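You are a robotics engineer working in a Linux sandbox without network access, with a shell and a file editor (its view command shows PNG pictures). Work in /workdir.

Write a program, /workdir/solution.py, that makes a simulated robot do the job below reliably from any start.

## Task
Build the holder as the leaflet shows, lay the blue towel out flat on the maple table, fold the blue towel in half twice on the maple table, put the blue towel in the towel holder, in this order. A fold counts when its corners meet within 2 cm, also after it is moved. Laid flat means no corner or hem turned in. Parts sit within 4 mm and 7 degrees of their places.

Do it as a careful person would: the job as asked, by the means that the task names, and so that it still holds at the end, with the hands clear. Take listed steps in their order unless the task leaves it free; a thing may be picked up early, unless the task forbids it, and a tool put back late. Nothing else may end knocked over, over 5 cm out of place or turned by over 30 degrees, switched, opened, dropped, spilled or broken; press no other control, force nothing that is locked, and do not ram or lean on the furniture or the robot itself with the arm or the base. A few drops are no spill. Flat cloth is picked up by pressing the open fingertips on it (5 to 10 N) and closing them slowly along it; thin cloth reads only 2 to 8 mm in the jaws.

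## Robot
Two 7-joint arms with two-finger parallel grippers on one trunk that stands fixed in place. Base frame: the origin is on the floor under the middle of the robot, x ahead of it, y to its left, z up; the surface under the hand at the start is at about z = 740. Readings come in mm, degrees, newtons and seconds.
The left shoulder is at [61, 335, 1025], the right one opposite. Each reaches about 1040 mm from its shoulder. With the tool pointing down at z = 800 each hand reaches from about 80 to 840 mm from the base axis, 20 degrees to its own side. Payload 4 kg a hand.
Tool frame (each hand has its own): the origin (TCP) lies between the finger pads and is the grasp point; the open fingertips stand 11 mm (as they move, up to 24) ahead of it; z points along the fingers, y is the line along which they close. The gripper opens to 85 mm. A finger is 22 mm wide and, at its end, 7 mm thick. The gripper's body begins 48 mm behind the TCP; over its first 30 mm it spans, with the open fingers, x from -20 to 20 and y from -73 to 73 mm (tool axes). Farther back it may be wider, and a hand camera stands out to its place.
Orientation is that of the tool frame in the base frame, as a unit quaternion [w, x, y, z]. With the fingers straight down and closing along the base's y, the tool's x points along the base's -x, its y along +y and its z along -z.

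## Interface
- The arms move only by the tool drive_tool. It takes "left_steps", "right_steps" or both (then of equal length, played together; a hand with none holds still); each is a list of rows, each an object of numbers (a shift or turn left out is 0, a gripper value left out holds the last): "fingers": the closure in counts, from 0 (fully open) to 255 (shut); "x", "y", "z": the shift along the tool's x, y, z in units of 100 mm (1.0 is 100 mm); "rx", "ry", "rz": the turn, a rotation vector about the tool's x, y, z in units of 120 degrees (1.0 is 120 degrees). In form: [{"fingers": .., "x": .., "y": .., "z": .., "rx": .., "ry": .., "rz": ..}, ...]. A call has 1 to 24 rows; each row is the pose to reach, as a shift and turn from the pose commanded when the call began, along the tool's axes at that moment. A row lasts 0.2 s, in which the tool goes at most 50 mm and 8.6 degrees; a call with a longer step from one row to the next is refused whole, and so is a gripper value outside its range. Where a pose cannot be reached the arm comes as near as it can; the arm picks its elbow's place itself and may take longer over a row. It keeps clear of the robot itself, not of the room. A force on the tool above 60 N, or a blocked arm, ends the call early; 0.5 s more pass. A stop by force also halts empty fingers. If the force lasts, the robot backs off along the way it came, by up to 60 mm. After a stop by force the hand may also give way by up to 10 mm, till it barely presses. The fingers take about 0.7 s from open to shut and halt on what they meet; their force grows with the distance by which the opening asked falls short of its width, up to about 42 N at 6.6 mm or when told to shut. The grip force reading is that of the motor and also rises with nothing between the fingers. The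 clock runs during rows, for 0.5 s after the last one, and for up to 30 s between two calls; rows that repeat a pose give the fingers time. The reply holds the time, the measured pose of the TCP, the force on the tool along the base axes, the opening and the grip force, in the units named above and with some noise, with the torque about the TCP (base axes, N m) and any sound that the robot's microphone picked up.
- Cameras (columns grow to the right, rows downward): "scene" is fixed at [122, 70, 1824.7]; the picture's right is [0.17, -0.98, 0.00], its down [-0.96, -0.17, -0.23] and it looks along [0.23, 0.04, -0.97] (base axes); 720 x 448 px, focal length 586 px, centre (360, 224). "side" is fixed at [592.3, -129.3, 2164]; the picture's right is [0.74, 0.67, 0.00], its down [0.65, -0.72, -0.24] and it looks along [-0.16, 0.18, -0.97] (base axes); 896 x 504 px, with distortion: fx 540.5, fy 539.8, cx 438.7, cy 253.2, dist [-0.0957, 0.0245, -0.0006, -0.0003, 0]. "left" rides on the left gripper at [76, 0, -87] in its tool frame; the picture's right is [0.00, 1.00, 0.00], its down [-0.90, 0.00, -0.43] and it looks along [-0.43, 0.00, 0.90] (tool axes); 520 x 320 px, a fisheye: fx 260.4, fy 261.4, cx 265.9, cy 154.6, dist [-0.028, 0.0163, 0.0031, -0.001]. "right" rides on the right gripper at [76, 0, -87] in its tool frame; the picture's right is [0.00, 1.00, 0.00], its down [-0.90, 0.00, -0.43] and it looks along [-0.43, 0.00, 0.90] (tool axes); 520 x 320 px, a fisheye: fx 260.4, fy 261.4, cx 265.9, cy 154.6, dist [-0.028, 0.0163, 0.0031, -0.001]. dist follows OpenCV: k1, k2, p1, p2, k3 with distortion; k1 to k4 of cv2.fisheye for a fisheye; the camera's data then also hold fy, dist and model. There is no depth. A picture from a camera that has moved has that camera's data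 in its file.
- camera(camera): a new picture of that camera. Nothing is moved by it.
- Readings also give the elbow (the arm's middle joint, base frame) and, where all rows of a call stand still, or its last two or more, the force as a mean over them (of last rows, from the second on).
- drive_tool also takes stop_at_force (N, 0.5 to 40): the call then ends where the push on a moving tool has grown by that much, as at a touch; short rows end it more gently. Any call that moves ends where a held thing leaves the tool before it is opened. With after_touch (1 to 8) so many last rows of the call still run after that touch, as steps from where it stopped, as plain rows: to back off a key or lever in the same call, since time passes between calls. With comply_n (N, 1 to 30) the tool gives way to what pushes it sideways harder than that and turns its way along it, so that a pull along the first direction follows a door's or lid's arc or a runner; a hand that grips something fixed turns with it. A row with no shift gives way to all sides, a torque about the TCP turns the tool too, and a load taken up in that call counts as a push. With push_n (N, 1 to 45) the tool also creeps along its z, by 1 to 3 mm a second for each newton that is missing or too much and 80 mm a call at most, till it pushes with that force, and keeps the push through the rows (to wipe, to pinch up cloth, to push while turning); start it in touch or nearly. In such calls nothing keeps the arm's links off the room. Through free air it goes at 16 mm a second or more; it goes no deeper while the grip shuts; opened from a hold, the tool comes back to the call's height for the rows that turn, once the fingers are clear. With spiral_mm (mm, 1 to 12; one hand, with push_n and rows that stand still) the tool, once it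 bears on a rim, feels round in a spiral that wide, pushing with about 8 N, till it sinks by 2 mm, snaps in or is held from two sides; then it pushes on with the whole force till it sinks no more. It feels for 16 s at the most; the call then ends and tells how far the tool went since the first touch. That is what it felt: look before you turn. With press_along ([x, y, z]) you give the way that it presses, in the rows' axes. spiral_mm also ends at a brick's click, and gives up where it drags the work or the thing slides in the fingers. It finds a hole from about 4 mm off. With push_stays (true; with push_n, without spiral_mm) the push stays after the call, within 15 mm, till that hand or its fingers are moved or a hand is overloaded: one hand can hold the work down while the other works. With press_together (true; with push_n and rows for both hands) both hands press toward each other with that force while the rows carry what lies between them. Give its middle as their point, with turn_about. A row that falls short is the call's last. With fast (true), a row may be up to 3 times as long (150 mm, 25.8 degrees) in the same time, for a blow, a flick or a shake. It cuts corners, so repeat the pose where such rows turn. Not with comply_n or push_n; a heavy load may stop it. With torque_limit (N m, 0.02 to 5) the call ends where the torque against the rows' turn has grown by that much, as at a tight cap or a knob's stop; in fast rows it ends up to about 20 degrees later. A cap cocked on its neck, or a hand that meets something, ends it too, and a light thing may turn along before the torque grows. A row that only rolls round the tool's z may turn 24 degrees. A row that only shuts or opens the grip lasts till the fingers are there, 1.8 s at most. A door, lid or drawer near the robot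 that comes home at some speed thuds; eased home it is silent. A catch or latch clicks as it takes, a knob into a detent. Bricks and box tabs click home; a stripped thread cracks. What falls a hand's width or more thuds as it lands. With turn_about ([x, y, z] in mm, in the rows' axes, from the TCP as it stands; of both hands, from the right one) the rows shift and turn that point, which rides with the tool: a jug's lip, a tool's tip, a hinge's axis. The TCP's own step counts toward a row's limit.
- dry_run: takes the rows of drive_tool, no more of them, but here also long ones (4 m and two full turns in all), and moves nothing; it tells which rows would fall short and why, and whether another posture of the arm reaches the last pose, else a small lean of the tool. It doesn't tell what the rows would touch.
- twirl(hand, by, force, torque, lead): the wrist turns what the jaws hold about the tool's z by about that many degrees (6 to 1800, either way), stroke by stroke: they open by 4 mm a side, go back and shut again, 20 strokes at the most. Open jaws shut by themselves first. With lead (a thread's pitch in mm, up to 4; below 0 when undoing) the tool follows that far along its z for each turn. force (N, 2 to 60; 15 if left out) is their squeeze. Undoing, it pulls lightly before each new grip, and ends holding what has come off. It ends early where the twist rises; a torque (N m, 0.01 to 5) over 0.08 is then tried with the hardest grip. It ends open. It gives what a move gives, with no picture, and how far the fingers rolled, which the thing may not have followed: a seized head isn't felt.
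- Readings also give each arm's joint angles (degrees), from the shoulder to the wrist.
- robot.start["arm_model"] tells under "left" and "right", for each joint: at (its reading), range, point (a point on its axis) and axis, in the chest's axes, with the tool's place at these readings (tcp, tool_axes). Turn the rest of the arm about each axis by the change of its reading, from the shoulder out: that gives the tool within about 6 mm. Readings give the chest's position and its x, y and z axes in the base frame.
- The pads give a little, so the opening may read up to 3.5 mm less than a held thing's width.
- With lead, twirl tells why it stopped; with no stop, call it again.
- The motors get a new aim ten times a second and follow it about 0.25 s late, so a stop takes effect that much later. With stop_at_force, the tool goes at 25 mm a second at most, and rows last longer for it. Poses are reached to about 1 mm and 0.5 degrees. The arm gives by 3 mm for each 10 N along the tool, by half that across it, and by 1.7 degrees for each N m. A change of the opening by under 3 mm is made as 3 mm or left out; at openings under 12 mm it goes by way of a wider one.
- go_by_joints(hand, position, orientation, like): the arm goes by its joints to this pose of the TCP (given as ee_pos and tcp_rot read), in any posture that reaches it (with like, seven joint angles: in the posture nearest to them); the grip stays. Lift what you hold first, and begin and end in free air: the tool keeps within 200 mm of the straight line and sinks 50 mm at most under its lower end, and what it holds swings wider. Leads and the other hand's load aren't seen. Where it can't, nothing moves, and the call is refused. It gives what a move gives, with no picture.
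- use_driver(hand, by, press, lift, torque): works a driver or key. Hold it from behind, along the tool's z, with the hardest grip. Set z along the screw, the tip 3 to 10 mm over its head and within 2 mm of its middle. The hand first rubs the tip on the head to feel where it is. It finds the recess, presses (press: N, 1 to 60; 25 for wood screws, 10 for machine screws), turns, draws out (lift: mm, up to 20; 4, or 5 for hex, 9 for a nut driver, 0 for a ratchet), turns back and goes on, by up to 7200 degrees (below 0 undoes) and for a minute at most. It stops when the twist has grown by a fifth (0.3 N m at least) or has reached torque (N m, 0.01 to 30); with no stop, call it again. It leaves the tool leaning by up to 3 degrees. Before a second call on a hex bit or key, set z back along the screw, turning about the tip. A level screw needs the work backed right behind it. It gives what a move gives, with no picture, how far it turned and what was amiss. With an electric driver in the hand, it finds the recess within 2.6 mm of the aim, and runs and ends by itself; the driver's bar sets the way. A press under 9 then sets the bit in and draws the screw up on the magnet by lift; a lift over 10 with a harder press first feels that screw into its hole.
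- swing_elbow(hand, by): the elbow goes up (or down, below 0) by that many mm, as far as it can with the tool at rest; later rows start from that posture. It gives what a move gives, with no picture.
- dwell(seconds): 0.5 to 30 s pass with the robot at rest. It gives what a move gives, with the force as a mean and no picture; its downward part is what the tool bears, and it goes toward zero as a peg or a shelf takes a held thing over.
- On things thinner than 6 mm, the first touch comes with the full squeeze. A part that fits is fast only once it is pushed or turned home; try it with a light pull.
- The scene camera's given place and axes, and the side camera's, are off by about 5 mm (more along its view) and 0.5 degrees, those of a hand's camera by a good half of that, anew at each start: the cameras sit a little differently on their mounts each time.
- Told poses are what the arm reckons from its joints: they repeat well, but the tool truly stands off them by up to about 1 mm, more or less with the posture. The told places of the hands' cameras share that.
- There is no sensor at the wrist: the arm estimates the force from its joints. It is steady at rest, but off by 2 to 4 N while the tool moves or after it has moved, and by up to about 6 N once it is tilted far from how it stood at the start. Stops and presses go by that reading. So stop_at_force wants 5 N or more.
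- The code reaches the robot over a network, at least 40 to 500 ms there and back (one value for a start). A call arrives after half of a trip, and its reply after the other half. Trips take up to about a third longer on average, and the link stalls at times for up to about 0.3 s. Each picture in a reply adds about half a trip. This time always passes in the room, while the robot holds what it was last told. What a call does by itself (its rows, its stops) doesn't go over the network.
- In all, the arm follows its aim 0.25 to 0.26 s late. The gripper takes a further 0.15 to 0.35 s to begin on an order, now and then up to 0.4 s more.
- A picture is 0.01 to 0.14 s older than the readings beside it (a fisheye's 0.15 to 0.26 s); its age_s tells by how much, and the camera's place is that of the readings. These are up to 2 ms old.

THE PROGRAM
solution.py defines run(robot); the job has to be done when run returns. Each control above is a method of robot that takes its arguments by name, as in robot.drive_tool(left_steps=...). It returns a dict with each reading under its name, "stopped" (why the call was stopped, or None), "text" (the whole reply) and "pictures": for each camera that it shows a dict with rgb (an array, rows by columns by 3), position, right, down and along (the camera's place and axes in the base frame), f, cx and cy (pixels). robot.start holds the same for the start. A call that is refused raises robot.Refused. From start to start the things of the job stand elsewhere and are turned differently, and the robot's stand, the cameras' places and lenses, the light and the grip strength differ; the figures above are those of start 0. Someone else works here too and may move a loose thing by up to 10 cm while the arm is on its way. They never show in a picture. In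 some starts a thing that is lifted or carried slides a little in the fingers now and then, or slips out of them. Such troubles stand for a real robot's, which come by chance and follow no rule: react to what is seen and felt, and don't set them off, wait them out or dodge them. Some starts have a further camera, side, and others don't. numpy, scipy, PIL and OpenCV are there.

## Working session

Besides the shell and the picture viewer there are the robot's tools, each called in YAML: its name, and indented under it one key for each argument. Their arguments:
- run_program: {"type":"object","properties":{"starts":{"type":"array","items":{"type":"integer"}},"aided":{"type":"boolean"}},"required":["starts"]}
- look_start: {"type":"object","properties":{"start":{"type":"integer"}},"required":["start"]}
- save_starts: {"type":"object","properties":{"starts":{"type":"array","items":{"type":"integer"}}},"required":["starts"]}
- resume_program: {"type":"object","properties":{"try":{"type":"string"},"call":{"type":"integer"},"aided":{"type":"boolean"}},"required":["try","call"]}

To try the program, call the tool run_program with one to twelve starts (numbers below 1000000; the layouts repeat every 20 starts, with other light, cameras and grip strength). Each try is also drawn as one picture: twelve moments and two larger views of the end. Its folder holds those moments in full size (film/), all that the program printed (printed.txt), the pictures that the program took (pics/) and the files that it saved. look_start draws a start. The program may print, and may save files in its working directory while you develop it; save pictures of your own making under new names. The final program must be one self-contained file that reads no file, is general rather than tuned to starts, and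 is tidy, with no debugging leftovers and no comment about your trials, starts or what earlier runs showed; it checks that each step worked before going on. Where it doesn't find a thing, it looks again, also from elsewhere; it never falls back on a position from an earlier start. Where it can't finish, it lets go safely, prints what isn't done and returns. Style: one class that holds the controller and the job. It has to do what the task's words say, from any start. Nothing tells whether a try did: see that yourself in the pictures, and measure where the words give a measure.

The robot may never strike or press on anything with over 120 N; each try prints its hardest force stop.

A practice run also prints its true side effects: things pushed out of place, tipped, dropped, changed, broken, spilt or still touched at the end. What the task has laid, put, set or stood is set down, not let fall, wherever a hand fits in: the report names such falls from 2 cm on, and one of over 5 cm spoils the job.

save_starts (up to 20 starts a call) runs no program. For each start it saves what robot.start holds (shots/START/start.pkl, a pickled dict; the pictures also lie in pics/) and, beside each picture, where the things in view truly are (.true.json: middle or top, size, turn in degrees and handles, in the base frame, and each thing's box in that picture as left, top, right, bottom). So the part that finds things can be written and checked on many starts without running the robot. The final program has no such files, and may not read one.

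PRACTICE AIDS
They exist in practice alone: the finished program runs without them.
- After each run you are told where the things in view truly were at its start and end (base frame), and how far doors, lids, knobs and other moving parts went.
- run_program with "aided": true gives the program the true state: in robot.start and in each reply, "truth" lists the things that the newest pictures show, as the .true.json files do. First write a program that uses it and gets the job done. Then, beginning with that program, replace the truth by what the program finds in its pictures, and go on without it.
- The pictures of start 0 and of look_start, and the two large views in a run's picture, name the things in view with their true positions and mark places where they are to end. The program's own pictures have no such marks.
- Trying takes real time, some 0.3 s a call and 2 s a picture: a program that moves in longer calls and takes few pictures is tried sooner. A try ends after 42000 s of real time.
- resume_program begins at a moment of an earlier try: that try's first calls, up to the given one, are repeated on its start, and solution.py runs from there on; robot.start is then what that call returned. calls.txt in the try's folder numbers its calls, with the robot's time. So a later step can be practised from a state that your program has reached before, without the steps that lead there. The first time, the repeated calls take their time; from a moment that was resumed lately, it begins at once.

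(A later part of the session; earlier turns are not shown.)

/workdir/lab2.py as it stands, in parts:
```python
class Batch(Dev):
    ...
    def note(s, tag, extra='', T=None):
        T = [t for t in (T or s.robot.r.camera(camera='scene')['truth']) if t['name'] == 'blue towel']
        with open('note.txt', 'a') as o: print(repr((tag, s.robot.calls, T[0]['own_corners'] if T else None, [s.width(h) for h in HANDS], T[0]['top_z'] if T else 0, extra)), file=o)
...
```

```bash
cd /workdir; cat src/d_build.py; cat mock.py
```

```text
    # ------------------------------------------------------------------ building the holder

    def slat_place(self, name):
        """Where a slat belongs on the base as last seen."""
        base, top = self.base, TABLE + BASE[2]
        if name == 'cross':
            return standing(CROSS, local(base, NOTCH_OFFSET), top, base.yaw + 90)
        return standing(SIDE, local(base, 0, GROOVE_OFFSET if name == 'left' else -GROOVE_OFFSET), top - GROOVE[2], base.yaw)

    def see_base(self, views):
        """Find the base in the views, and with it the mount of a camera not yet calibrated. True if it was found."""
        view = views[-1]
        guesses = [(self.base.middle[:2], self.base.yaw)] if self.base else []
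        for xy, yaw in chain(guesses, oblongs(overhead(view, view.walnut, TABLE + BASE[2]), BASE, 20, 0.4)):
            known, mount = self.base, self.mount[view.hand]
            self.base = standing(BASE, xy, TABLE, yaw)
            slats = [self.slat_place(name) for name in self.seated]
            if self.fit(self.base, views, slats, view.hand not in self.calibrated, (9, 9, 9, 6, 6, 4, 3, 2.5, 2.5)) > 0.7:
                return True
            self.base, self.mount[view.hand] = known, mount
            for other in views:
                self.aim(other)
        return False

    def find_base(self, hand, yaw=None):
        """Look for the base where it was, then from higher up along the table."""
        places = [(np.array([380.0, y]), 1180) for y in (-200, -50, -350, 150)]
        self.use(hand)
        for xy, height in ([(self.base.middle[:2], 1060)] if self.base else []) + places:
            for _ in range(2):
                self.travel({hand: self.vantage(hand, xy, height, yaw)}, hold=1)
                if not self.see_base([self.look(hand)]):
                    break
                if height < 1100 and np.linalg.norm(self.base.middle[:2] - xy) < 30:
                    return
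                xy, height = self.base.middle[:2], 1060
        raise RuntimeError('the base of the holder was not found')

    def calibrate(self, hand):
        """Learn how the hand's camera sits from views of the base with the hand turned and shifted."""
        for _ in range(3):
            self.find_base(hand)
            views = []
            for yaw, across in ((-260, 0), (-180, 80), (-180, -80), (-100, 0)):
                aim = self.vantage(hand, local(self.base, 0, across), 1035, self.base.yaw + yaw)
                if self.reaches(hand, aim):
                    self.travel({hand: aim}, hold=1)
                    views.append(self.look(hand))
            if self.see_base(views):
                self.calibrated.add(hand)
                return
        raise RuntimeError('a camera could not be calibrated')

    def inspect(self, slat):
        """Three views across a slat, from the hand that is nearer to it."""
        hand, xy = 'left' if slat.middle[1] > 0 else 'right', slat.middle[:2]
        self.use(hand)
        yaw = wrap(slat.yaw - 90, self.easy_yaw(hand, xy), 180)
        views = []
        for slant in (-21, 0, 21):
            self.travel({hand: self.vantage(hand, xy, 1030, yaw, slant, 14)}, widths={hand: OPEN}, hold=1)
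            views.append(self.look(hand))
        return views

    def find_slat(self, size, near):
        """Look for a slat of this size near a place, then all along the table. Gives it and the others seen."""
        for spot in (near, *(np.array([380.0, y]) for y in (500, 300, 100, -100, -300))):
            hand = 'left' if spot[1] > 0 else 'right'
            self.use(hand)
            self.travel({hand: self.vantage(hand, spot, 1150, -180)}, widths={hand: OPEN}, hold=1)
            slats = self.see_slats([self.look(hand)]) or [standing(size, spot, TABLE, 0)]
            guess = min(slats, key=lambda slat: np.linalg.norm(slat.middle[:2] - spot))
            for _ in range(3):
                slats = self.see_slats(self.inspect(guess))
                slat = min((slat for slat in slats if slat.size == size), default=None,
                           key=lambda slat: np.linalg.norm(slat.middle[:2] - near) - 400 * slat.score)
                if slat is None:
                    break
                if np.linalg.norm((slat.middle - guess.middle)[:2]) < 45 and abs(wrap(slat.yaw - guess.yaw, 0, 180)) < 20:
                    return slat, [other for other in slats if other is not slat]
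                guess = slat
        raise RuntimeError('a slat was not found')

    def stand(self, size):
        """Where on the base the left hand leaves a slat for the right one."""
        return standing(size, local(self.base, 0, 50), TABLE + BASE[2], self.base.yaw)

    def plan(self, hand, slat, name, along=0.0):
        """The most upright grip on the slat's faces with which the hand brings it to its seat, else to the stand."""
        goals = [(name, False)] + [(name, True)] * (name == 'cross') if (hand, name) != ('left', 'right') else []
        for goals in (goals, [('stand', False)] * (hand == 'left')):
            for pitch, yaw, (goal, turned) in product(sorted(range(-36, 29, 2), key=abs), (-180, 0), goals):
                plan = SimpleNamespace(grip=pose([along, 0, slat.size[2] / 2 - BITE], yaw, pitch), size=slat.size,
                                       goal=goal, turned=turned)
                tilts = (-6, 6) if goal in HANDS else (0,)
                aims = [self.holding(hand, thing, plan.grip) + pose([0, 0, up], 0, tilt)
                        for thing, some in ((slat, (0,)), (self.target(plan), tilts))
                        for up, tilt in product((-5, max(0, CARRY - foot(thing))), some)]
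                if all(self.reaches(hand, aim, 5) and abs(self.posture(hand, aim)[0] - 180 - aim[3]) < 162 for aim in aims):
                    return plan
        return None

    def target(self, plan):
        seat = self.stand(plan.size) if plan.goal == 'stand' else self.slat_place(plan.goal)
        return standing(seat.size, seat.middle[:2], foot(seat), seat.yaw + 180 * plan.turned)

    def grasp(self, hand, thing, grip, width, depth):
        """Move in along the fingers and close on a slat that is this wide. True if the hand has it."""
        aim = self.holding(hand, thing, grip)
        back = pose(-frame(*aim[3:])[:, 2], 0)
        self.travel({hand: aim + (depth + 14) * back}, widths={hand: min(width + 14, OPEN)})
        if not self.go({hand: aim}, step=8, stop_at_force=10):
            self.go({hand: self.at[hand] + 3 * back})
        if np.linalg.norm(self.at[hand][:3] - aim[:3]) < 8:
            self.grip([hand], 0)
            if abs(self.width(hand) - width) < 4.5:
                self.held[hand] = width - 6
                return True
        self.let_go(hand, width)
        return False

    def let_go(self, hand, width=SIDE[1]):
        self.grip([hand], min(width + 14, OPEN))
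        self.shift([hand], -(BITE + 25) * self.axes(hand)[:, 2], step=25)

    def lift(self, hand, thing):
        """Raise a grasped slat to where it clears the others and the towel."""
        self.shift([hand], [0, 0, CARRY + 25 - foot(thing)], step=14, ease=True)

    def crowding(self, slat, others):
        """The direction in which a lying slat has to move for the fingers to fit beside it, if any."""
        across = heading(slat.yaw + 90)
        for side, other in product((1, -1), others):
            beside = slat.middle[:2] + side * np.outer(np.arange(0, slat.size[2] / 2 + 42, 4), across)
            if other.axes[2, 2] > 0.7 and inside(other, beside, 6).any():
                return -side * across
        return None

    def nudge(self, hand, slat, toward):
        """Press on the slat, on its upper edge if it stands steeply, and drag it."""
        steep = abs(slat.axes[2, 2]) > 0.6
        spot = slat.middle + slat.axes @ (np.sign(slat.axes[2]) * slat.size / 2 * [0, 1, steep])
        aim = pose(spot + [*(4 * toward * steep), 0], wrap(slat.yaw, self.easy_yaw(hand, spot), 180))
        self.travel({hand: aim + pose([0, 0, 20], 0)}, widths={hand: 0})
        self.go({hand: aim - pose([0, 0, 10], 0)}, step=4, stop_at_force=6)
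        self.shift([hand], [*(toward * (70 if steep else 45)), 0], step=3, push_n=8 if steep else 12)
        self.shift([hand], [0, 0, 40])

    def turn_upright(self, giver, taker, slat, name, end):
        """Pick a lying slat up by its edges and pass it to the other hand. Gives that hand's plan."""
        side, face = 1 if taker == 'left' else -1, np.sign(slat.axes[2, 1])
        meeting = standing(slat.size, (410, self.base.middle[1] + 215), CARRY,
                           20 * side + 90 * (1 + face * side), 0, 45 * face)
        depth = 4 + drawn_back(slat.size[2])
        for along, pitch, yaw in product((32 * end, -32 * end), sorted(range(-20, 21, 4), key=abs), (-180, 0)):
            edges = pose([along, -face * depth, 0], yaw, pitch, -90 * face * np.cos(np.radians(yaw)))
            plan = self.plan(taker, meeting, name, -along)
            if plan and all(self.reaches(giver, self.holding(giver, thing, edges), -35) for thing in (slat, meeting)):
                break
        else:
            return None
        if not self.grasp(giver, slat, edges, slat.size[2], depth):
            return None
        self.lift(giver, slat)
        self.go({giver: self.holding(giver, meeting, edges)}, step=30, ease=True)
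        taken = self.grasp(taker, meeting, plan.grip, SIDE[1], BITE + 25)
        if not taken:
            self.go({giver: self.holding(giver, standing(slat.size, meeting.middle[:2], TABLE - 2, meeting.yaw, 0, 90 * face), edges)},
                    step=8, stop_at_force=9)
        self.let_go(giver, slat.size[2])
        self.use(taker)
        return plan if taken else None

    def approach(self, hand, plan):
        """Carry the held slat to the base, and see where the base is now."""
        over = standing(plan.size, local(self.base, 45, 135), CARRY, self.target(plan).yaw)
        self.go({hand: self.holding(hand, over, plan.grip)}, step=35, ease=True, hold=1)
        if not self.see_base([self.look(hand)]):
            self.find_base(hand, self.at[hand][3])
        self.say(f'base {self.base.middle[:2]} {self.base.yaw:.2f}', [hand])

    def seat_slat(self, hand, plan):
        """Lower the held slat into its place by feel. True if it is there."""
        seat = self.target(plan)
        depth = rim = {'cross': 48.0, 'stand': 0.0}.get(plan.goal, GROOVE[2])

        def aim(along, across, height, tilt=0.0):
            xy = local(seat, along + seat.size[2] / 2 * np.sin(np.radians(tilt)), across)
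            return self.holding(hand, standing(seat.size, xy, foot(seat) + rim + height, seat.yaw, tilt), plan.grip)

        def lower(along, across=0.0, end=-depth - 3):
            """Come down at this offset till the slat bears, and tell how far under the rim that is."""
            self.go({hand: aim(along, across, end)}, step=4, stop_at_force=9)
            return aim(0, 0, 0)[2] - self.tip(hand)[2]

        def hop(sunk, along):
            self.play({hand: [self.at[hand] + pose([0, 0, 2], 0), aim(along, 0, 2 - sunk)]})
            return lower(along)

        if plan.goal == 'stand':
            self.go({hand: aim(0, 0, 30)}, step=30, ease=True)
            lower(0, 0, -12)
            return True
        aside = 17 * np.sign((self.base.middle - seat.middle)[:2] @ heading(seat.yaw + 90))
        for lead, wide in ((1, 3.5), (-1, 5.0), (1, 7.0), (-1, 9.0)):
            self.go({hand: aim(7 * lead, aside, 30)}, step=30, ease=True)
            # Setting the slat down beside its seat levels it in the fingers and gives the rim's height.
            rim -= lower(7 * lead, aside, -14)
            self.say(f'rim {rim:.1f}', [hand])
            self.shift([hand], [0, 0, 4])
            sweep = np.interp(np.arange(15), [0, 7, 12, 14], [-wide, wide, -wide, 0])
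            if plan.goal == 'cross':
                self.play({hand: [aim(7 * lead, -wide, 3), *(aim(7 * lead, across, -3.5) for across in sweep)]})
                sunk = lower(7 * lead)
                self.say(f'swept {sunk:.1f}', [hand])
                if 4 < sunk < 19:       # only one end is in its notch
                    self.play({hand: [aim(7 * lead, 1.5 * across, -sunk - 3.5) for across in sweep]})
                    sunk = lower(7 * lead)
                    self.say(f'swept again {sunk:.1f}', [hand])
                offsets = SEARCH if sunk > 16 else ()
            else:
                back, tilt = -lead * 3 * wide, lead * 6
                self.play({hand: [aim(back, -wide, 3, tilt), *(aim(back, across, -3.5, tilt) for across in sweep),
                                  aim(back, 0, -8, tilt), aim(back / 2, 0, -8, tilt), aim(0, 0, -8, tilt),
                                  aim(lead, 0, -8, tilt / 2)]})
                sunk = lower(lead)
                self.say(f'swept {sunk:.1f}', [hand])
                offsets = lead * np.arange(3.5, 14, 2.5) if sunk > 3 else ()
            for along in offsets:
                if sunk < depth - 2.5:
                    sunk = hop(sunk, along)
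                    self.say(f'hop {along} {sunk:.1f}', [hand])
            if sunk >= depth - 2.5:
                return True
            self.shift([hand], [0, 0, 2 * max(sunk, 0) + 12], step=10)
            self.approach(hand, plan)
            seat = self.target(plan)
        self.go({hand: aim(0, aside, 30)}, step=30, ease=True)
        lower(0, aside, -14)
        return False

    def pick_slat(self, name, slat, others, misses):
        """Take the slat as it stands or lies, or else move it to lie better. Gives the hand that has it and its plan."""
        hand, other = ('left', 'right') if slat.middle[1] > 120 else ('right', 'left')
        on_base = inside(self.base, slat.middle[:2])
        away = self.crowding(slat, others + [self.slat_place(seated) for seated in self.seated])
        self.use(hand)
        if slat.axes[2, 2] > 0.96 and misses % 3 < 2:
            plan = self.plan(hand, slat, name)
            if not plan or not self.grasp(hand, slat, plan.grip, SIDE[1], BITE):
                return hand, None
            if on_base and slat.size == SIDE:
                self.shift([hand], [0, 0, TABLE + BASE[2] + 30 - foot(slat)], step=14, ease=True)
            else:
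                self.lift(hand, slat)
                self.approach(hand, plan)
            return hand, plan
        if abs(slat.axes[2, 2]) < 0.6 and away is None and misses % 3 < 2:
            plan = self.turn_upright(hand, other, slat, name, (-1) ** misses)
            if plan:
                self.approach(other, plan)
            return other, plan
        rising = slat.axes[:2, 2] * np.sign(slat.axes[2, 2])
        if away is None and 0.1 < abs(slat.axes[2, 2]) < 0.98:
            away = -unit(rising)
        elif away is None:
            away = heading(wrap(slat.yaw, 0, 180) - 90 * np.sign(slat.middle[1] - self.base.middle[1] - 200))
        self.nudge(hand, slat, away)
        return hand, None

    def install(self, name):
        """Bring a slat to its seat, wherever it stands or has fallen."""
        size, near, misses, passed = self.slat_place(name).size, np.array([380.0, 540.0]), 0, False
        for _ in range(16):
            if passed or inside(self.base, near, 40):
                self.find_base('right')
            slat, others = (self.stand(size), []) if passed else self.find_slat(size, near)
            misses = misses + 1 if np.linalg.norm(slat.middle[:2] - near) < 6 and not passed else 0
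            near, passed = slat.middle[:2], False
            try:
                hand, plan = self.pick_slat(name, slat, others, misses)
                if plan:
                    there = self.seat_slat(hand, plan)
                    near, misses, passed = self.tip(hand)[:2], -1, plan.goal == 'stand'
                    self.let_go(hand)
                    if there and not passed:
                        return self.seated.append(name)
            except InterruptedError as slip:
                near, misses = slip.args[0], -1
                self.say('SLIPPED')
                self.set_down()
        raise RuntimeError('a slat did not go into its place')

    def build_holder(self):
        for hand in ('right', 'left'):
            self.calibrate(hand)
        for name in ('right', 'left', 'cross'):
            self.install(name)
"""Kinematic stand-in for smoke tests: python mock.py layout [layout...]"""
import sys,os,pickle,json,glob,numpy as np,cv2,importlib.util,io,contextlib,traceback
from scipy.spatial.transform import Rotation as Ro
sp=importlib.util.spec_from_file_location('sol','/workdir/solution.py'); S=importlib.util.module_from_spec(sp); sp.loader.exec_module(S)
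class Mock:
    class Refused(Exception): pass
    def __init__(s,n):
        st=pickle.load(open(f'/workdir/shots/{n}/start.pkl','rb')); T={}
        for f in glob.glob(f'/workdir/shots/{n}/**/*.true.json',recursive=True):
            j=json.load(open(f))
            for t in (j if isinstance(j,list) else j['things']):
                if 'centre' in t: T[(t['name'],tuple(t['centre']))]=t
        s.T=list(T.values()); s.P={}
        for i,t in enumerate(s.T):
            sz={'towel holder':S.BASE,'side slat':S.SIDE,'cross slat':S.CROSS,'slat board':(290,140,12)}.get(t['name'])
            if sz: s.P[i]=S.standing(sz,t['centre'][:2],752 if sz[1]==10 else 740,t['yaw']+90)
            if t['name']=='towel holder': s.base=s.P[i]
        s.towel=S.standing((392,275,2),(390,[t for t in s.T if t['name']=='blue towel'][0]['centre'][1]),740,88)
        s.H={h:dict(p=np.array(st[h+'_ee_pos']),R=np.diag([-1.,1,-1]),w=85.,yaw=0.,held=None) for h in S.HANDS}
        for h in S.HANDS: s.H[h]['R']=S.frame(-180); s.H[h]['yaw']=-180.
        s.t=0; s.calls=0; s.pics=0; s.start=s.read(); s.start['truth']=s.truth()
    def truth(s):
        for i,p in s.P.items(): s.T[i]=dict(s.T[i],centre=p.middle.round().tolist(),yaw=p.yaw-90,tilt=0)
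        return [dict(t,own_corners=t.get('own_corners',[[0,0,0]]*4)) for t in s.T]
    def read(s,stopped=None):
        r={'stopped':stopped,'text':'','clock':s.t,'chest position':[0,0,1025]}
        for h,H in s.H.items():
            sh=np.array([61,335 if h=='left' else -335,1025]); w=H['p']-309*H['R'][:,2]; q=S.bearing(w-sh)-180-H['yaw']
            far=np.linalg.norm(w-sh); lean=np.degrees(np.arccos((w-sh)[2]/far)-np.arccos(np.clip((421**2+far**2-314**2)/(842*far),-1,1)))
            if s.calls>3 and lean<3: print('   MOCK lean',h,round(lean),H['p'].round(),s.calls)
            if s.calls>3 and (abs(q)>178 or not 262<np.linalg.norm(w-sh)<712): print('   MOCK reach',h,round(q),round(np.linalg.norm(w-sh)),H['p'].round())
            r.update({h+'_ee_pos':H['p'].tolist(),h+'_tcp_rot':np.roll(Ro.from_matrix(H['R']).as_quat(),1).tolist(),h+'_grip_width':H['w'],h+'_contact_force':[0,0,0],h+'_elbow':sh.tolist(),h+'_joint angles':[0,20,0,0,0,0]+[q if h=='left' else -q]})
        return r
    def dwell(s,seconds): s.t+=seconds; return s.read()
    def drive_tool(s,stop_at_force=None,push_n=None,**k):
        stopped=None; s.calls+=1
        for h,H in s.H.items():
            rows=k.get(h+'_steps')
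            if not rows: continue
            assert 1<=len(rows)<=24; p0,R0=H['p'].copy(),H['R'].copy()
            for r in rows:
                p=p0+R0@np.array([r['x'],r['y'],r['z']])*100; R=R0@Ro.from_rotvec(np.array([r['rx'],r['ry'],r['rz']])*120,degrees=True).as_matrix()
                if np.linalg.norm(p-H['p'])>50.01*(3 if k.get('fast') else 1) or S.angle_between(R,H['R'])>8.61*(3 if k.get('fast') else 1): raise s.Refused(f'step {np.linalg.norm(p-H["p"])} {S.angle_between(R,H["R"])}')
                H['p'],H['R']=p,R; H['yaw']=S.wrap(Ro.from_matrix(R*[-1,1,-1]).as_euler('ZXY',degrees=True)[0],H['yaw']); tip=p+24*R[:,2]
                if 'fingers' in r:
                    H['w']=85*(1-r['fingers']/255)
                    if H['w']>11: H['held']=None
                    elif H['held'] is None:
                        for P in s.P.values():
                            if P.size[1]==10 and np.linalg.norm((P.middle-tip)[:2])<8 and tip[2]<815: H['held']=(P,tip[2]-P.middle[2]); H['rel']=R.T@P.axes
                    H['w']=10. if H['held'] else max(H['w'],2.5 if s.towel.size[0]>300 else 5)
                if H['held']:
                    P,dz=H['held']; P.middle=tip-[0,0,dz]; P.axes=R@H['rel']; P.yaw=S.bearing(P.axes[:,0]); d=(P.middle-s.base.middle)@s.base.axes
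                    if stop_at_force:
                        floor=(747 if np.hypot(d[0],abs(d[1])-98)<2 else 753 if abs(abs(d[1])-98)<2 else 759) if P.size==S.SIDE else (759 if np.hypot(d[0]-110,d[1])<2 else 783 if abs(d[0]-110)<2 else 807)
                        e=floor-(P.middle[2]-P.size[2]/2)
                        if e>0: H['p'][2]+=e; P.middle[2]+=e; stopped='force'; break
            if h=='right' and abs(H["w"]-23)<0.2 and H['p'][2]<805 and 'fingers' in rows[0] and s.H['left']['p'][2]<805 and abs(s.H["left"]["w"]-23)<0.2:
                m=(s.H['left']['p']+H['p'])[:2]/2; L=s.towel.size[0]
                s.towel=S.standing((275,195,2),m+[0,75],740,0) if L>300 else S.standing((195,137,2),m+[45,0],740,90) if not S.inside(s.base,m) else S.standing((195,137,2),S.local(s.base,-18),760,s.base.yaw)
            if push_n: H['p'][2]+=20*S.inside(s.base,H['p'][:2])+742-(H['p']+24*H['R'][:,2])[2]
        s.t+=0.2*max(len(k.get(h+'_steps',[])) for h in S.HANDS)+0.7
        return s.read(stopped)
    def camera(s,camera):
        s.pics+=1
        if camera not in s.H: return {'pictures':{camera:{}},'truth':s.truth()}
        H=s.H[camera]; R=H['R']; A=R@np.array([[0,1,0],[-0.9015,0,-0.4328],[-0.4328,0,0.9015]]).T; o=H['p']+R@[76,0,-87]
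        x,y=np.meshgrid((np.arange(520)-260)/260,(np.arange(320)-160)/260); a=np.hypot(x,y)+1e-9; D=np.dstack([x/a*np.sin(a),y/a*np.sin(a),np.cos(a)])@A.T
        at=lambda z:o+D*((z-o[2])/np.minimum(D[...,2],-1e-3))[...,None]
        im=np.zeros((320,520,3))+[215,180,120]; G=at(742); m=S.inside(s.towel,G[...,:2]); im[m]=[60,110,170]
        im[m&(((G[...,:2]-s.towel.middle[:2])@S.heading(s.towel.yaw+90)+120)%39.5<13)]=[215,210,195]
        for P in sorted(s.P.values(),key=lambda P:(P.size[1]==10,-np.linalg.norm(P.middle-o))):
            im[S.hits(P,o,o+D)]=[225,220,205] if P.size[1]==140 else [80,50,32]; G=at(P.middle[2]+P.size[2]/2)[...,:2]
            if P.size[1]!=140: im[S.inside(P,G)]=[150,105,75]
            if P.size==S.SIDE: im[S.inside(S.standing((12,10,1),S.local(P,110),0,P.yaw),G)]=[40,25,15]
            if P.size==S.BASE:
                for sg in (1,-1): im[S.inside(S.standing(S.GROOVE,S.local(P,0,sg*98),0,P.yaw),G)]=[40,22,15]
        if s.towel.middle[2]>755: im[S.inside(s.towel,at(765)[...,:2])]=[60,110,170]
        return {'truth':s.truth(),'pictures':{camera:dict(rgb=im.astype(np.uint8),position=o,right=A[:,0],down=A[:,1],along=A[:,2],f=260,fy=260,cx=260,cy=160,dist=[0,0,0,0])}}
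os.makedirs('/tmp/mock',exist_ok=True); os.chdir('/tmp/mock')
for n in sys.argv[1:]:
    m=Mock(int(n)); out=io.StringIO()
    try:
        with contextlib.redirect_stdout(out): S.run(m)
    except Exception: out.write('CRASH '+traceback.format_exc()[-900:])
    L=out.getvalue().split('\n'); bad=[i for i,l in enumerate(L) if 'CRASH' in l]
    print(n,'t',round(m.t),'calls',m.calls,'pics',m.pics,*(L if os.environ.get('V') else [l for l in L if 'MOCK' in l or 'FAIL' in l or 'ot done' in l][:8]+(L[bad[0]:] if bad else [])),sep='\n' if bad or os.environ.get('V') else ' ')
```

```bash
cd /workdir; cat t28.py; cat off.py; cat nd.py; ls runs | tail -5; ls runs/078_start284; cat runs/078_start284/note.txt | head -20
```

```text
import glob,numpy as np,re
for d in sorted(glob.glob('runs/07[678]_start*/note.txt')):
    N=[eval(l) for l in open(d)]; V=open(d.replace('note','V')).read(); W=re.search(r"'(?:W2|W|w)': (\d+)",V).group(1)
    first=True
    for i,n in enumerate(N):
        if n[0] in('half','at2'): h=np.array(n[2])
        if n[0]=='2closed' and n[2] and first:
            first=False
            c=np.array(n[2]); m=c[:,0]-h[:,0]
            hung=next((np.array(x[2]) for x in N[i+1:i+2] if x[0]=='2hung'),None)
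            print(d[5:17],'W',W,'off',(h[3]-h[0])[:2].round(),(h[2]-h[1])[:2].round(),'z',h[1:3,2].round()-740,'outer',round(m[2]),round(m[3]),'inner',round(m[1]),round(m[0]),'loss',round(m[2]-m[3]-m[1]+m[0]),'w',n[3],'' if hung is None else (hung[1:,2]-hung[0,2]).round())
import pickle,glob,re,numpy as np,importlib.util
sp=importlib.util.spec_from_file_location('sol','/workdir/solution.py'); S=importlib.util.module_from_spec(sp); sp.loader.exec_module(S)
def job(d):
    J=S.TowelJob.__new__(S.TowelJob); J.mount={h:np.array(m) for h,m in eval(open(d+'/mount.txt').read()).items()}; J.tint=dict.fromkeys(S.HANDS,(0,0.16,-0.35)); return J
def sights(d):
    """(towel, true corners, views) for each see_towel of a try"""
    J=job(d); F=sorted(glob.glob(d+'/p*_seetowel.pkl'))
    for a,b in zip(F[::2],F[1::2]):
        P=[pickle.load(open(f,'rb')) for f in (a,b)]
        V=[J.develop(f.split('_')[-2],p) for f,p in zip((a,b),P)]
        T=[t for p in P for t in p.get('truth',[]) if t['name']=='blue towel']
        yield J.towel_in(V),(np.array(T[-1]['own_corners']) if T else None),V
import sys,glob,numpy as np
run=int(sys.argv[1]); only=sys.argv[2:]
f=lambda v:','.join(str(int(round(x))) for x in v)
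for d in sorted(glob.glob(f'runs/{run:03d}_start*')):
    if only and d[-3:] not in only: continue
    try: N=[eval(l) for l in open(d+'/note.txt')]
    except FileNotFoundError: print(d[-3:],'no notes'); continue
    o=[d[-3:]+' '+open(d+'/V.txt').read().replace("'",'').replace(' ','')]
    for tag,calls,c,w,top,ex in N:
        if tag in('closed','hung','low') or tag[1:] in ('low','over'): continue
        if c is None: o.append(tag+'?'); continue
        c=np.array(c); M=max(np.linalg.norm(a-b) for a in c for b in c); d0=c-c[0]
        ex=f' {ex[0]}|{f(ex[1])}' if ex else ''
        if tag=='at1': o.append(f'\n  at1#{calls} D{np.linalg.norm(c[0]-c[2])-np.linalg.norm(c[1]-c[3]):.0f}{ex.split("|")[0]}')
        elif tag=='at2': o.append(f'at2 {f((c[3]-c[0])[:2])}/{f((c[2]-c[1])[:2])}{ex}')
        elif tag[1:]=='closed': o.append(f'w{w[0]}/{w[1]}')
        elif tag[1:]=='hung': o.append(f'h[{f(d0[1:,2])}]')
        elif M<70: o.append(f'\n   {tag}#{calls} M{M:.0f} c1:{f(d0[1,:2])} c2:{f(d0[2,:2])} c3:{f(d0[3,:2])} t{top-740:.0f}{ex}')
        else: o.append(f'{tag}#{calls}{ex.split("|")[0]}')
    print(*o)
078_start287
078_start288
078_start289
078_start290
078_start291
V.txt
calls.txt
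film
film.png
log.txt
mount.txt
note.txt
p001_right_findbase.pkl
p002_right_findbase.pkl
p003_right_calibrate.pkl
p004_right_calibrate.pkl
p005_right_calibrate.pkl
p006_right_calibrate.pkl
p007_left_findbase.pkl
p008_left_calibrate.pkl
p009_left_calibrate.pkl
p010_left_calibrate.pkl
p011_left_findslat.pkl
p012_left_inspect.pkl
p013_left_inspect.pkl
p014_left_inspect.pkl
p015_left_approach.pkl
p016_right_findbase.pkl
p017_left_findslat.pkl
p018_left_inspect.pkl
p019_left_inspect.pkl
p020_left_inspect.pkl
p021_left_approach.pkl
p022_left_findslat.pkl
p023_left_inspect.pkl
p024_left_inspect.pkl
p025_left_inspect.pkl
p026_left_approach.pkl
p027_left_seetowel.pkl
p028_right_seetowel.pkl
p029_left_seetowel.pkl
p030_right_seetowel.pkl
p031_left_seetowel.pkl
p032_right_seetowel.pkl
p033_left_seetowel.pkl
p034_right_seetowel.pkl
p035_left_seetowel.pkl
p036_right_seetowel.pkl
p037_left_seetowel.pkl
p038_right_seetowel.pkl
pics
printed.txt
say.txt
sheet.png
solution.py
('atO', 117, [[458.0, 46.0, 741.0], [402.0, 133.0, 741.0], [352.0, 297.0, 741.0], [470.0, 141.0, 741.0]], [85.1, 85.1], 811.0, (41, [158.0, 234.0, 108.0, 228.0]))
('atO', 148, [[496.0, -33.0, 741.0], [321.0, 15.0, 742.0], [301.0, 356.0, 741.0], [518.0, 363.0, 741.0]], [85.1, 85.1], 771.0, (5, [220.0, 391.0, 222.0, 380.0]))
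('at1', 173, [[531.0, -25.0, 741.0], [259.0, -16.0, 741.0], [268.0, 372.0, 748.0], [534.0, 366.0, 741.0]], [84.7, 85.1], 753.0, (8, [271.0, 391.0, 274.0, 391.0]))
('at2', 193, [[538.0, 212.0, 741.0], [265.0, 209.0, 743.0], [266.0, 212.0, 747.0], [539.0, 214.0, 743.0]], [85.1, 85.1], 753.0, (4, [280.0, 196.0, 277.0, 194.0]))
('2closed', 201, [[537.0, 205.0, 741.0], [275.0, 205.0, 743.0], [283.0, 208.0, 747.0], [522.0, 209.0, 742.0]], [2.4, 2.9], 773.0, '')
('at2', 214, [[546.0, 214.0, 741.0], [273.0, 210.0, 743.0], [277.0, 211.0, 747.0], [529.0, 219.0, 742.0]], [85.1, 85.1], 757.0, (7, [271.0, 196.0, 278.0, 194.0]))
('2closed', 222, [[523.0, 220.0, 741.0], [290.0, 208.0, 743.0], [300.0, 213.0, 747.0], [502.0, 223.0, 741.0]], [4.4, 4.8], 784.0, '')
('2hung', 224, [[417.0, 216.0, 768.0], [385.0, 208.0, 771.0], [388.0, 221.0, 792.0], [415.0, 220.0, 790.0]], [4.4, 4.8], 925.0, '')
('2low', 227, [[512.0, 219.0, 742.0], [506.0, 215.0, 741.0], [481.0, 224.0, 741.0], [491.0, 223.0, 745.0]], [4.4, 4.8], 782.0, '')
('atO', 236, [[512.0, 219.0, 742.0], [507.0, 215.0, 741.0], [481.0, 224.0, 741.0], [492.0, 223.0, 745.0]], [84.7, 85.1], 768.0, (7, [139.0, 195.0, 156.0, 199.0]))
```

```bash
cd /workdir; python t28.py; python - <<'E'
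import glob,numpy as np
for d in sorted(glob.glob('runs/07[0-8]_start*/note.txt'))[:400]:
    pass
print(len(glob.glob('runs/*/note.txt')))
import collections
print(collections.Counter(d[5:8] for d in glob.glob('runs/*/note.txt')))
E
```

```text
076_start240 W 56 off [-6.  6.] [-8.  3.] z [1. 3.] outer 21 -24 inner 21 -21 loss 3 w [12.0, 6.8] [ 0. 41. 53.]
076_start241 W 60 off [-4.  4.] [-3.  4.] z [ 2. 13.] outer 18 -24 inner 19 -19 loss 4 w [12.5, 6.4] [ 0. 40. 51.]
076_start242 W 56 off [-7.  4.] [-6.  3.] z [1. 4.] outer 21 -24 inner 20 -19 loss 6 w [8.0, 4.4] [ 5. 10. 14.]
076_start243 W 60 off [-8.  5.] [-5.  1.] z [2. 9.] outer 22 -22 inner 21 -20 loss 3 w [12.5, 5.6] [ 0. 37. 49.]
076_start244 W 56 off [-9.  6.] [-9.  3.] z [1. 9.] outer 24 -33 inner 19 -23 loss 15 w [4.5, 6.3] [ 4. 13. 21.]
076_start245 W 60 off [-6.  5.] [-5.  4.] z [3. 8.] outer 19 -24 inner 19 -19 loss 5 w [12.4, 6.5] [ 0. 39. 52.]
076_start246 W 56 off [-9.  9.] [-9.  4.] z [2. 9.] outer 20 -25 inner 18 -21 loss 6 w [11.2, 3.6] [ 0. 39. 52.]
076_start247 W 60 off [-8.  6.] [-7.  1.] z [3. 7.] outer 20 -25 inner 21 -21 loss 3 w [12.9, 9.5] [ 2. 35. 51.]
076_start248 W 56 off [-5.  5.] [-6.  6.] z [1. 5.] outer 21 -24 inner 20 -19 loss 6 w [13.2, 4.3] [ 0. 36. 52.]
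076_start249 W 60 off [-9.  6.] [-7.  4.] z [3. 9.] outer 19 -24 inner 20 -20 loss 3 w [12.0, 4.0] [ 0. 39. 51.]
076_start250 W 56 off [-9.  5.] [-9.  6.] z [2. 8.] outer 22 -32 inner 20 -22 loss 12 w [4.4, 6.0] [ 4.  7. 19.]
076_start251 W 60 off [-3.  4.] [-4.  5.] z [ 3. 10.] outer 24 -30 inner 20 -18 loss 16 w [4.2, 4.6] [ 6. 12. 22.]
077_start260 W 56 off [-8.  5.] [-7.  3.] z [3. 9.] outer 21 -33 inner 18 -26 loss 10 w [4.1, 3.5] [ 4. 10. 22.]
077_start261 W 56 off [-4.  5.] [-2.  4.] z [ 2. 12.] outer 20 -20 inner 15 -19 loss 6 w [4.4, 4.4] [ 4. 10.  9.]
077_start263 W 50 off [-9.  3.] [-8.  3.] z [ 1. 10.] outer 20 -13 inner 12 -2 loss 19 w [2.4, 5.6] [ 0. 41. 42.]
077_start264 W 50 off [-4.  5.] [-4.  3.] z [1. 3.] outer 19 -15 inner 18 -14 loss 2 w [5.2, 4.0] [3. 6. 8.]
077_start265 W 50 off [-4.  6.] [-3.  3.] z [2. 9.] outer 21 -22 inner 17 -17 loss 9 w [5.5, 4.0] [ 7. 15. 14.]
077_start266 W 56 off [-6.  2.] [-7.  5.] z [2. 9.] outer 21 -27 inner 19 -22 loss 7 w [8.4, 3.6] [ 3.  7. 18.]
077_start267 W 56 off [-5. -1.] [-1.  1.] z [2. 5.] outer 32 -5 inner 31 -4 loss 2 w [4.4, 5.3] [40. 45.  4.]
077_start268 W 56 off [-1.  6.] [0. 4.] z [1. 7.] outer 18 -17 inner 15 -18 loss 2 w [4.4, 5.2] [5. 9. 5.]
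077_start269 W 50 off [-2.  7.] [-4.  4.] z [3. 8.] outer 16 -23 inner 13 -21 loss 5 w [3.1, 4.4] [ 5. 19.  8.]
077_start271 W 50 off [0. 2.] [1. 3.] z [ 9. 12.] outer 16 -16 inner 5 -4 loss 23 w [2.8, 3.1] [ 5. 46. 39.]
078_start280 W 56 off [-2.  2.] [0. 4.] z [ 4. 10.] outer 31 -13 inner 19 -15 loss 10 w [10.0, 5.2] 
078_start281 W 59 off [2. 1.] [2. 4.] z [1. 8.] outer 35 -18 inner 26 -18 loss 9 w [3.0, 3.4] 
078_start282 W 56 off [-20. -14.] [0. 1.] z [1. 6.] outer 19 -11 inner 15 -11 loss 4 w [7.5, 9.6] 
078_start283 W 59 off [-1.  0.] [1. 3.] z [1. 5.] outer 20 -19 inner 17 -15 loss 7 w [3.2, 2.8] 
078_start284 W 56 off [1. 2.] [1. 3.] z [3. 7.] outer 17 -17 inner 10 -1 loss 23 w [2.4, 2.9] 
078_start285 W 59 off [4. 1.] [ 3. 12.] z [2. 8.] outer 20 -27 inner 16 -21 loss 10 w [3.2, 4.4] 
078_start286 W 56 off [2. 0.] [2. 7.] z [ 9. 11.] outer 15 -17 inner 14 5 loss 23 w [2.3, 3.3] 
078_start288 W 56 off [-1.  4.] [-2. -1.] z [4. 6.] outer 21 -15 inner 19 -16 loss 1 w [6.0, 3.9] [-3.  3.  4.]
078_start289 W 59 off [2. 1.] [3. 0.] z [2. 6.] outer 20 -25 inner 10 -22 loss 13 w [3.2, 2.4] 
078_start291 W 59 off [1. 0.] [1. 1.] z [2. 7.] outer 48 -32 inner 5 -30 loss 45 w [4.4, 3.0] 
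55
Counter({'076': 12, '072': 12, '078': 11, '073': 10, '077': 10})
```

View /workdir/runs/078_start284/sheet.png

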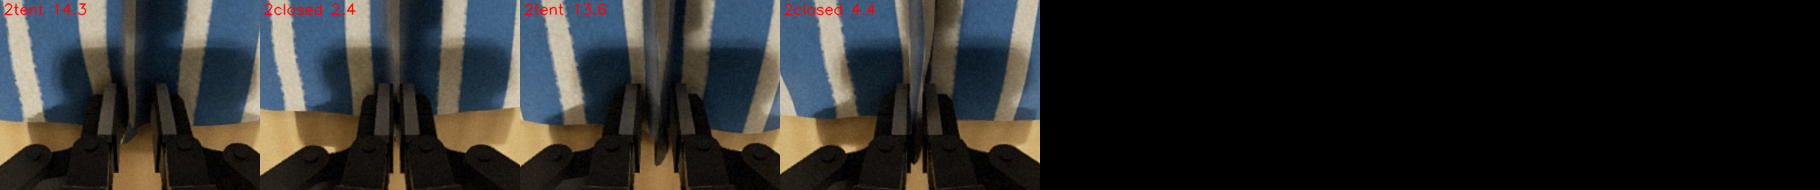

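```bash
cd /workdir; for s in 077_start268 077_start264 076_start242 076_start245; do echo == $s; python - <<E
import numpy as np
for l in list(open('runs/$s/note.txt'))[:14]:
    n=eval(l)
    if n[2] and n[0] not in ('atO',): print(n[0],n[1],(np.array(n[2])-[0,0,740]).astype(int).tolist(),n[3],n[4]-740)
E
done; grep -n "askew" -A6 runs/078_start28[3-6]/say.txt | cut -c1-220 | head -40
```

```text
== 077_start268
flat 84 [[532, -80, 1], [261, -72, 1], [265, 318, 3], [536, 313, 1]] [85.2, 85.2] 8.0
1touch 87 [[532, -80, 1], [261, -72, 1], [265, 318, 3], [536, 313, 1]] [48.4, 48.4] 8.0
1closed 89 [[531, -60, 1], [257, -51, 1], [265, 297, 3], [539, 293, 1]] [2.4, 2.4] 16.0
1hung 92 [[533, 114, 29], [263, 122, 30], [261, 128, 31], [532, 116, 28]] [2.4, 2.4] 225.0
1laytop 93 [[540, 214, 30], [270, 221, 30], [268, 227, 32], [538, 218, 29]] [2.4, 2.4] 226.0
1lay0 95 [[543, 153, 1], [267, 150, 1], [267, 154, 7], [542, 159, 2]] [2.4, 2.4] 24.0
1free 97 [[543, 153, 1], [267, 150, 1], [267, 154, 7], [542, 159, 2]] [24.4, 24.4] 15.0
half 103 [[543, 153, 1], [267, 150, 1], [267, 154, 7], [542, 159, 2]] [85.2, 85.2] 15.0
2touch 106 [[543, 153, 1], [267, 150, 1], [267, 154, 6], [542, 159, 2]] [56.4, 56.4] 12.0
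2tent 108 [[526, 155, 1], [286, 151, 1], [290, 156, 7], [526, 157, 3]] [12.8, 12.4] 26.0
2closed 110 [[525, 156, 1], [282, 146, 2], [285, 151, 7], [525, 158, 3]] [4.4, 5.2] 28.0
2hung 113 [[413, 155, 30], [396, 149, 35], [390, 153, 39], [414, 154, 35]] [4.4, 5.2] 175.0
2Atop 114 [[555, 154, 24], [539, 148, 28], [533, 151, 33], [556, 153, 29]] [4.4, 5.2] 170.0
2A0.7 116 [[542, 159, 2], [535, 149, 1], [516, 153, 1], [540, 160, 3]] [4.4, 5.2] 110.0
== 077_start264
flat 82 [[530, -24, 1], [259, -16, 1], [265, 372, 1], [535, 367, 1]] [85.2, 85.2] 7.0
1touch 85 [[530, -24, 1], [259, -16, 1], [265, 372, 1], [535, 367, 1]] [48.4, 48.0] 7.0
1closed 87 [[529, -8, 1], [255, 6, 1], [263, 355, 1], [538, 349, 1]] [2.4, 2.4] 18.0
1hung 90 [[533, 162, 29], [264, 183, 31], [257, 184, 32], [528, 164, 28]] [2.4, 2.4] 226.0
1laytop 91 [[539, 267, 30], [269, 277, 32], [263, 279, 33], [533, 269, 29]] [2.4, 2.4] 227.0
1lay0 93 [[542, 209, 1], [266, 208, 1], [263, 211, 3], [538, 214, 1]] [2.4, 2.4] 23.0
1free 95 [[542, 209, 1], [267, 208, 1], [263, 211, 3], [538, 214, 1]] [24.4, 24.4] 14.0
half 101 [[542, 209, 1], [267, 208, 1], [263, 211, 3], [538, 214, 1]] [85.2, 85.2] 14.0
2touch 104 [[542, 209, 1], [267, 208, 1], [263, 211, 3], [538, 214, 1]] [50.0, 50.0] 14.0
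2tent 106 [[525, 213, 1], [285, 209, 1], [282, 213, 3], [521, 216, 1]] [13.2, 13.2] 24.0
2closed 108 [[528, 210, 1], [285, 211, 1], [282, 214, 3], [523, 213, 1]] [5.2, 4.0] 24.0
2hung 111 [[415, 212, 36], [396, 206, 39], [395, 211, 42], [416, 211, 44]] [5.2, 4.0] 178.0
2Ctop 112 [[296, 257, 29], [301, 238, 31], [294, 236, 33], [290, 253, 44]] [4.4, 4.0] 168.0
2C0 114 [[294, 186, 4], [299, 180, 1], [292, 170, 1], [287, 177, 4]] [4.4, 4.0] 30.0
== 076_start242
flat 84 [[530, -40, 1], [260, -32, 1], [266, 357, 2], [534, 349, 1]] [85.2, 85.2] 10.0
1touch 87 [[530, -40, 1], [260, -32, 1], [266, 357, 2], [534, 349, 1]] [48.4, 48.4] 11.0
1closed 89 [[532, -21, 1], [259, -11, 1], [264, 340, 2], [537, 330, 1]] [2.8, 5.6] 18.0
1hung 92 [[535, 154, 29], [266, 174, 30], [257, 178, 33], [526, 156, 31]] [2.8, 2.4] 226.0
1low 95 [[541, 203, 2], [267, 200, 1], [261, 204, 3], [535, 206, 2]] [2.8, 2.4] 24.0
half 103 [[542, 202, 2], [267, 201, 1], [261, 204, 4], [535, 206, 2]] [84.8, 85.2] 15.0
2touch 106 [[542, 202, 2], [267, 201, 1], [261, 204, 4], [535, 206, 2]] [56.0, 56.4] 13.0
2tent 108 [[523, 204, 2], [288, 202, 1], [283, 205, 4], [515, 207, 3]] [14.8, 15.2] 22.0
2closed 110 [[523, 196, 1], [287, 200, 1], [282, 203, 4], [511, 195, 3]] [8.0, 4.4] 25.0
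2hung 113 [[398, 193, 31], [383, 197, 36], [383, 201, 41], [401, 194, 45]] [4.4, 4.4] 177.0
2low 116 [[488, 192, 4], [484, 197, 3], [470, 207, 1], [478, 195, 6]] [5.6, 4.8] 33.0
packet 126 [[493, 190, 4], [488, 194, 2], [474, 205, 1], [484, 191, 6]] [85.2, 85.2] 22.0
3touch 130 [[493, 189, 4], [488, 194, 2], [474, 205, 1], [484, 191, 6]] [72.8, 73.2] 22.0
3closed 131 [[499, 200, 3], [490, 210, 2], [475, 216, 1], [490, 195, 6]] [8.0, 3.6] 35.0
== 076_start245
flat 82 [[529, -38, 1], [260, -32, 1], [267, 358, 8], [533, 349, 1]] [85.2, 85.2] 8.0
1touch 85 [[529, -38, 1], [260, -32, 1], [267, 358, 8], [533, 349, 1]] [48.4, 48.4] 9.0
1closed 87 [[530, -20, 1], [257, -9, 1], [265, 343, 8], [537, 333, 1]] [5.2, 3.1] 18.0
1hung 90 [[535, 157, 30], [267, 173, 30], [262, 180, 30], [528, 159, 29]] [2.4, 2.9] 226.0
1low 93 [[540, 190, 1], [267, 191, 3], [262, 195, 8], [534, 195, 1]] [2.4, 2.9] 23.0
half 101 [[540, 190, 1], [267, 190, 3], [262, 194, 8], [534, 195, 1]] [85.2, 85.2] 15.0
2touch 104 [[540, 190, 1], [267, 190, 3], [262, 194, 8], [534, 195, 1]] [60.8, 60.4] 13.0
2tent 106 [[520, 192, 1], [290, 190, 3], [286, 193, 9], [511, 195, 2]] [15.1, 14.8] 21.0
2closed 108 [[521, 187, 1], [286, 188, 3], [281, 191, 9], [510, 191, 2]] [12.4, 6.5] 30.0
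2hung 111 [[441, 114, 1], [362, 107, 1], [378, 193, 40], [413, 186, 53]] [12.4, 6.0] 179.0
2low 114 [[542, 79, 4], [456, 83, 2], [479, 184, 1], [472, 187, 3]] [12.4, 7.2] 36.0
packet 124 [[543, 79, 2], [456, 83, 1], [475, 184, 1], [468, 187, 3]] [85.2, 84.8] 32.0
runs/078_start283/say.txt:40:askew 12 #184 t380(1144) 
runs/078_start283/say.txt-41-SEE p35 stray 4 sides [278. 194. 279. 197.] mid [401. 103.] | open 0.51 top 749 L 2 5 S 275 273 D 274 274 [[538,199,1],[263,196,1],[264,199,5],[537,199,3]] #204 t431(1322) 
runs/078_start283/say.txt-42-BEGIN 2 #204 t431(1322) 
runs/078_start283/say.txt-43-centre [402.6   4.8] [402.2 200.5] outline [401.1   4.8] [401.1 200.5] #204 t431(1322) 
runs/078_start283/say.txt-44-SLIPPED #215 t462(1448)  l: [401.6 185.  737.6] F[-1.1, -0.4, 5.0] w60.0 r: [403.6  21.8 737.2] F[-1.1, 1.4, 6.1] w59.6
runs/078_start283/say.txt-45-SEE p37 stray 6 sides [272. 192. 277. 196.] mid [406. 100.] | open 0.5 top 751 L 4 6 S 272 267 D 270 269 [[538,202,1],[266,188,1],[268,190,6],[535,200,3]] #225 t479(1485) 
runs/078_start283/say.txt-46-BEGIN 2 #225 t479(1485) 
--
runs/078_start284/say.txt:35:askew 12 #173 t385(1244) 
runs/078_start284/say.txt-36-SEE p34 stray 4 sides [280. 196. 277. 194.] mid [401. 117.] | open 0.53 top 753 L 3 5 S 273 273 D 272 274 [[538,212,1],[265,209,3],[266,212,7],[539,214,3]] #193 t441(1424) 
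runs/078_start284/say.txt-37-BEGIN 2 #193 t441(1424) 
runs/078_start284/say.txt-38-centre [400.9  19.2] [402.5 214.2] outline [399.4  19.2] [402.3 214.2] #193 t441(1424) 
runs/078_start284/say.txt-39-SLIPPED #204 t479(1566)  l: [402.5 197.3 738.8] F[0.0, -0.2, 5.0] w56.8 r: [401.7  36.5 738. ] F[-0.6, 0.4, 5.5] w56.8
runs/078_start284/say.txt-40-SEE p36 stray 7 sides [271. 196. 278. 194.] mid [409. 118.] | open 0.51 top 757 L 18 6 S 273 252 D 269 256 [[546,214,1],[273,210,3],[277,211,7],[529,219,2]] #214 t497(1611) 
runs/078_start284/say.txt-41-BEGIN 2 #214 t497(1611) 
--
runs/078_start285/say.txt:87:askew 12 #303 t546(1542) 
runs/078_start285/say.txt-88-SEE p45 stray 3 sides [276. 194. 278. 193.] mid [401. 114.] | open 0.53 top 753 L 5 14 S 274 275 D 271 278 [[538,211,1],[264,202,2],[267,214,8],[542,212,3]] #323 t596(1724) 
runs/078_start285/say.txt-89-BEGIN 2 #323 t596(1724) 
runs/078_start285/say.txt-90-centre [400.9  17.2] [404.  210.9] outline [399.3  17.2] [401.8 211. ] #323 t596(1724) 
runs/078_start285/say.txt-91-SLIPPED #334 t624(1925)  l: [404.6 194.  737.8] F[-2.6, -0.7, 4.5] w59.6 r: [402.4  33.9 736.8] F[-1.9, -0.1, 5.6] w60.0
runs/078_start285/say.txt-92-SEE p47 stray 7 sides [271. 192. 254. 195.] mid [398. 116.] | open 0.49 top 767 L 3 14 S 254 244 D 246 252 [[528,216,1],[274,211,2],[282,221,8],[526,214,3]] #344 t639(1971) 
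runs/078_start285/say.txt-93-BEGIN O #344 t639(1971) 
--
runs/078_start286/say.txt:34:askew 10 #170 t358(1106) 
runs/078_start286/say.txt-35-SEE p34 stray 3 sides [279. 197. 279. 195.] mid [400. 136.] | open 0.52 top 752 L 3 8 S 273 273 D 271 275 [[536,233,1],[263,224,9],[265,231,11],[538,233,3]] #190 t409(1303) 
runs/078_start286/say.txt-36-BEGIN 2 #190 t409(1303) 
runs/078_start286/say.txt-37-centre [400.4  38.2] [401.  233.8] outline [399.6  38.2] [399.4 233.8] #190 t409(1303) 
runs/078_start286/say.txt-38-SLIPPED #201 t447(1455)  l: [399.4 218.2 738.9] F[0.8, -1.0, 5.2] w56.4 r: [400.7  53.9 738. ] F[0.5, -2.3, 5.1] w56.1
runs/078_start286/say.txt-39-SEE p36 stray 8 sides [255. 194. 278. 197.] mid [406. 136.] | open 0.5 top 758 L 10 4 S 271 261 D 271 262 [[549,218,1],[278,231,8],[279,235,9],[540,221,3]] #211 t463(1488) 
runs/078_start286/say.txt-40-BEGIN O #211 t463(1488) 
```

```bash
cd /workdir; cat l2.py; python l2.py runs/078_start290 175 200 right 2>&1 | cut -c1-220 | tail -32; tail -3 runs/078_start290/say.txt | cut -c1-200
```

```text
import sys,re
d,a,b=sys.argv[1],int(sys.argv[2]),int(sys.argv[3]); H=sys.argv[4] if len(sys.argv)>4 else 'left right'
for blk in re.split(r'(?m)^(?=#\d+ )',open(f'runs/{d}/log.txt').read())[1:]:
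    n=int(blk.split()[0][1:])
    if not a<=n<=b: continue
    o=[blk.split()[0],blk.split()[1]]
    for h in H.split():
        g=lambda k:(re.search(rf'{h}_{k}: (.*)',blk) or [0,''])[1]
        r=lambda v:','.join(str(round(x)) for x in eval(v)) if v else ''
        o.append(f"{h[0]}:{r(g('ee_pos'))} j{r(g('joint angles'))} w{g('grip_width')}")
    o+=[l[:170] for l in blk.split('\n') if re.search('out of reach|stopped in|short',l)]
    print(*o)
Traceback (most recent call last):
  File "/workdir/l2.py", line 3, in <module>
    for blk in re.split(r'(?m)^(?=#\d+ )',open(f'runs/{d}/log.txt').read())[1:]:
                                          ~~~~^^^^^^^^^^^^^^^^^^^^^
FileNotFoundError: [Errno 2] No such file or directory: 'runs/runs/078_start290/log.txt'
SEE p37 stray 4 sides [278. 195. 282. 196.] mid [400.  77.] | open 0.53 top 750 L 3 7 S 275 276 D 274 277 [[537,174,1],[262,169,4],[263,174,9],[539,175,3]] #206 t459(1414) 
BEGIN 2 #206 t459(1414) 
centre [401.9 -20.5] [401.  174.8] outline [401.7 -20.5] [398.  174.8] #206 t459(1414) 
```

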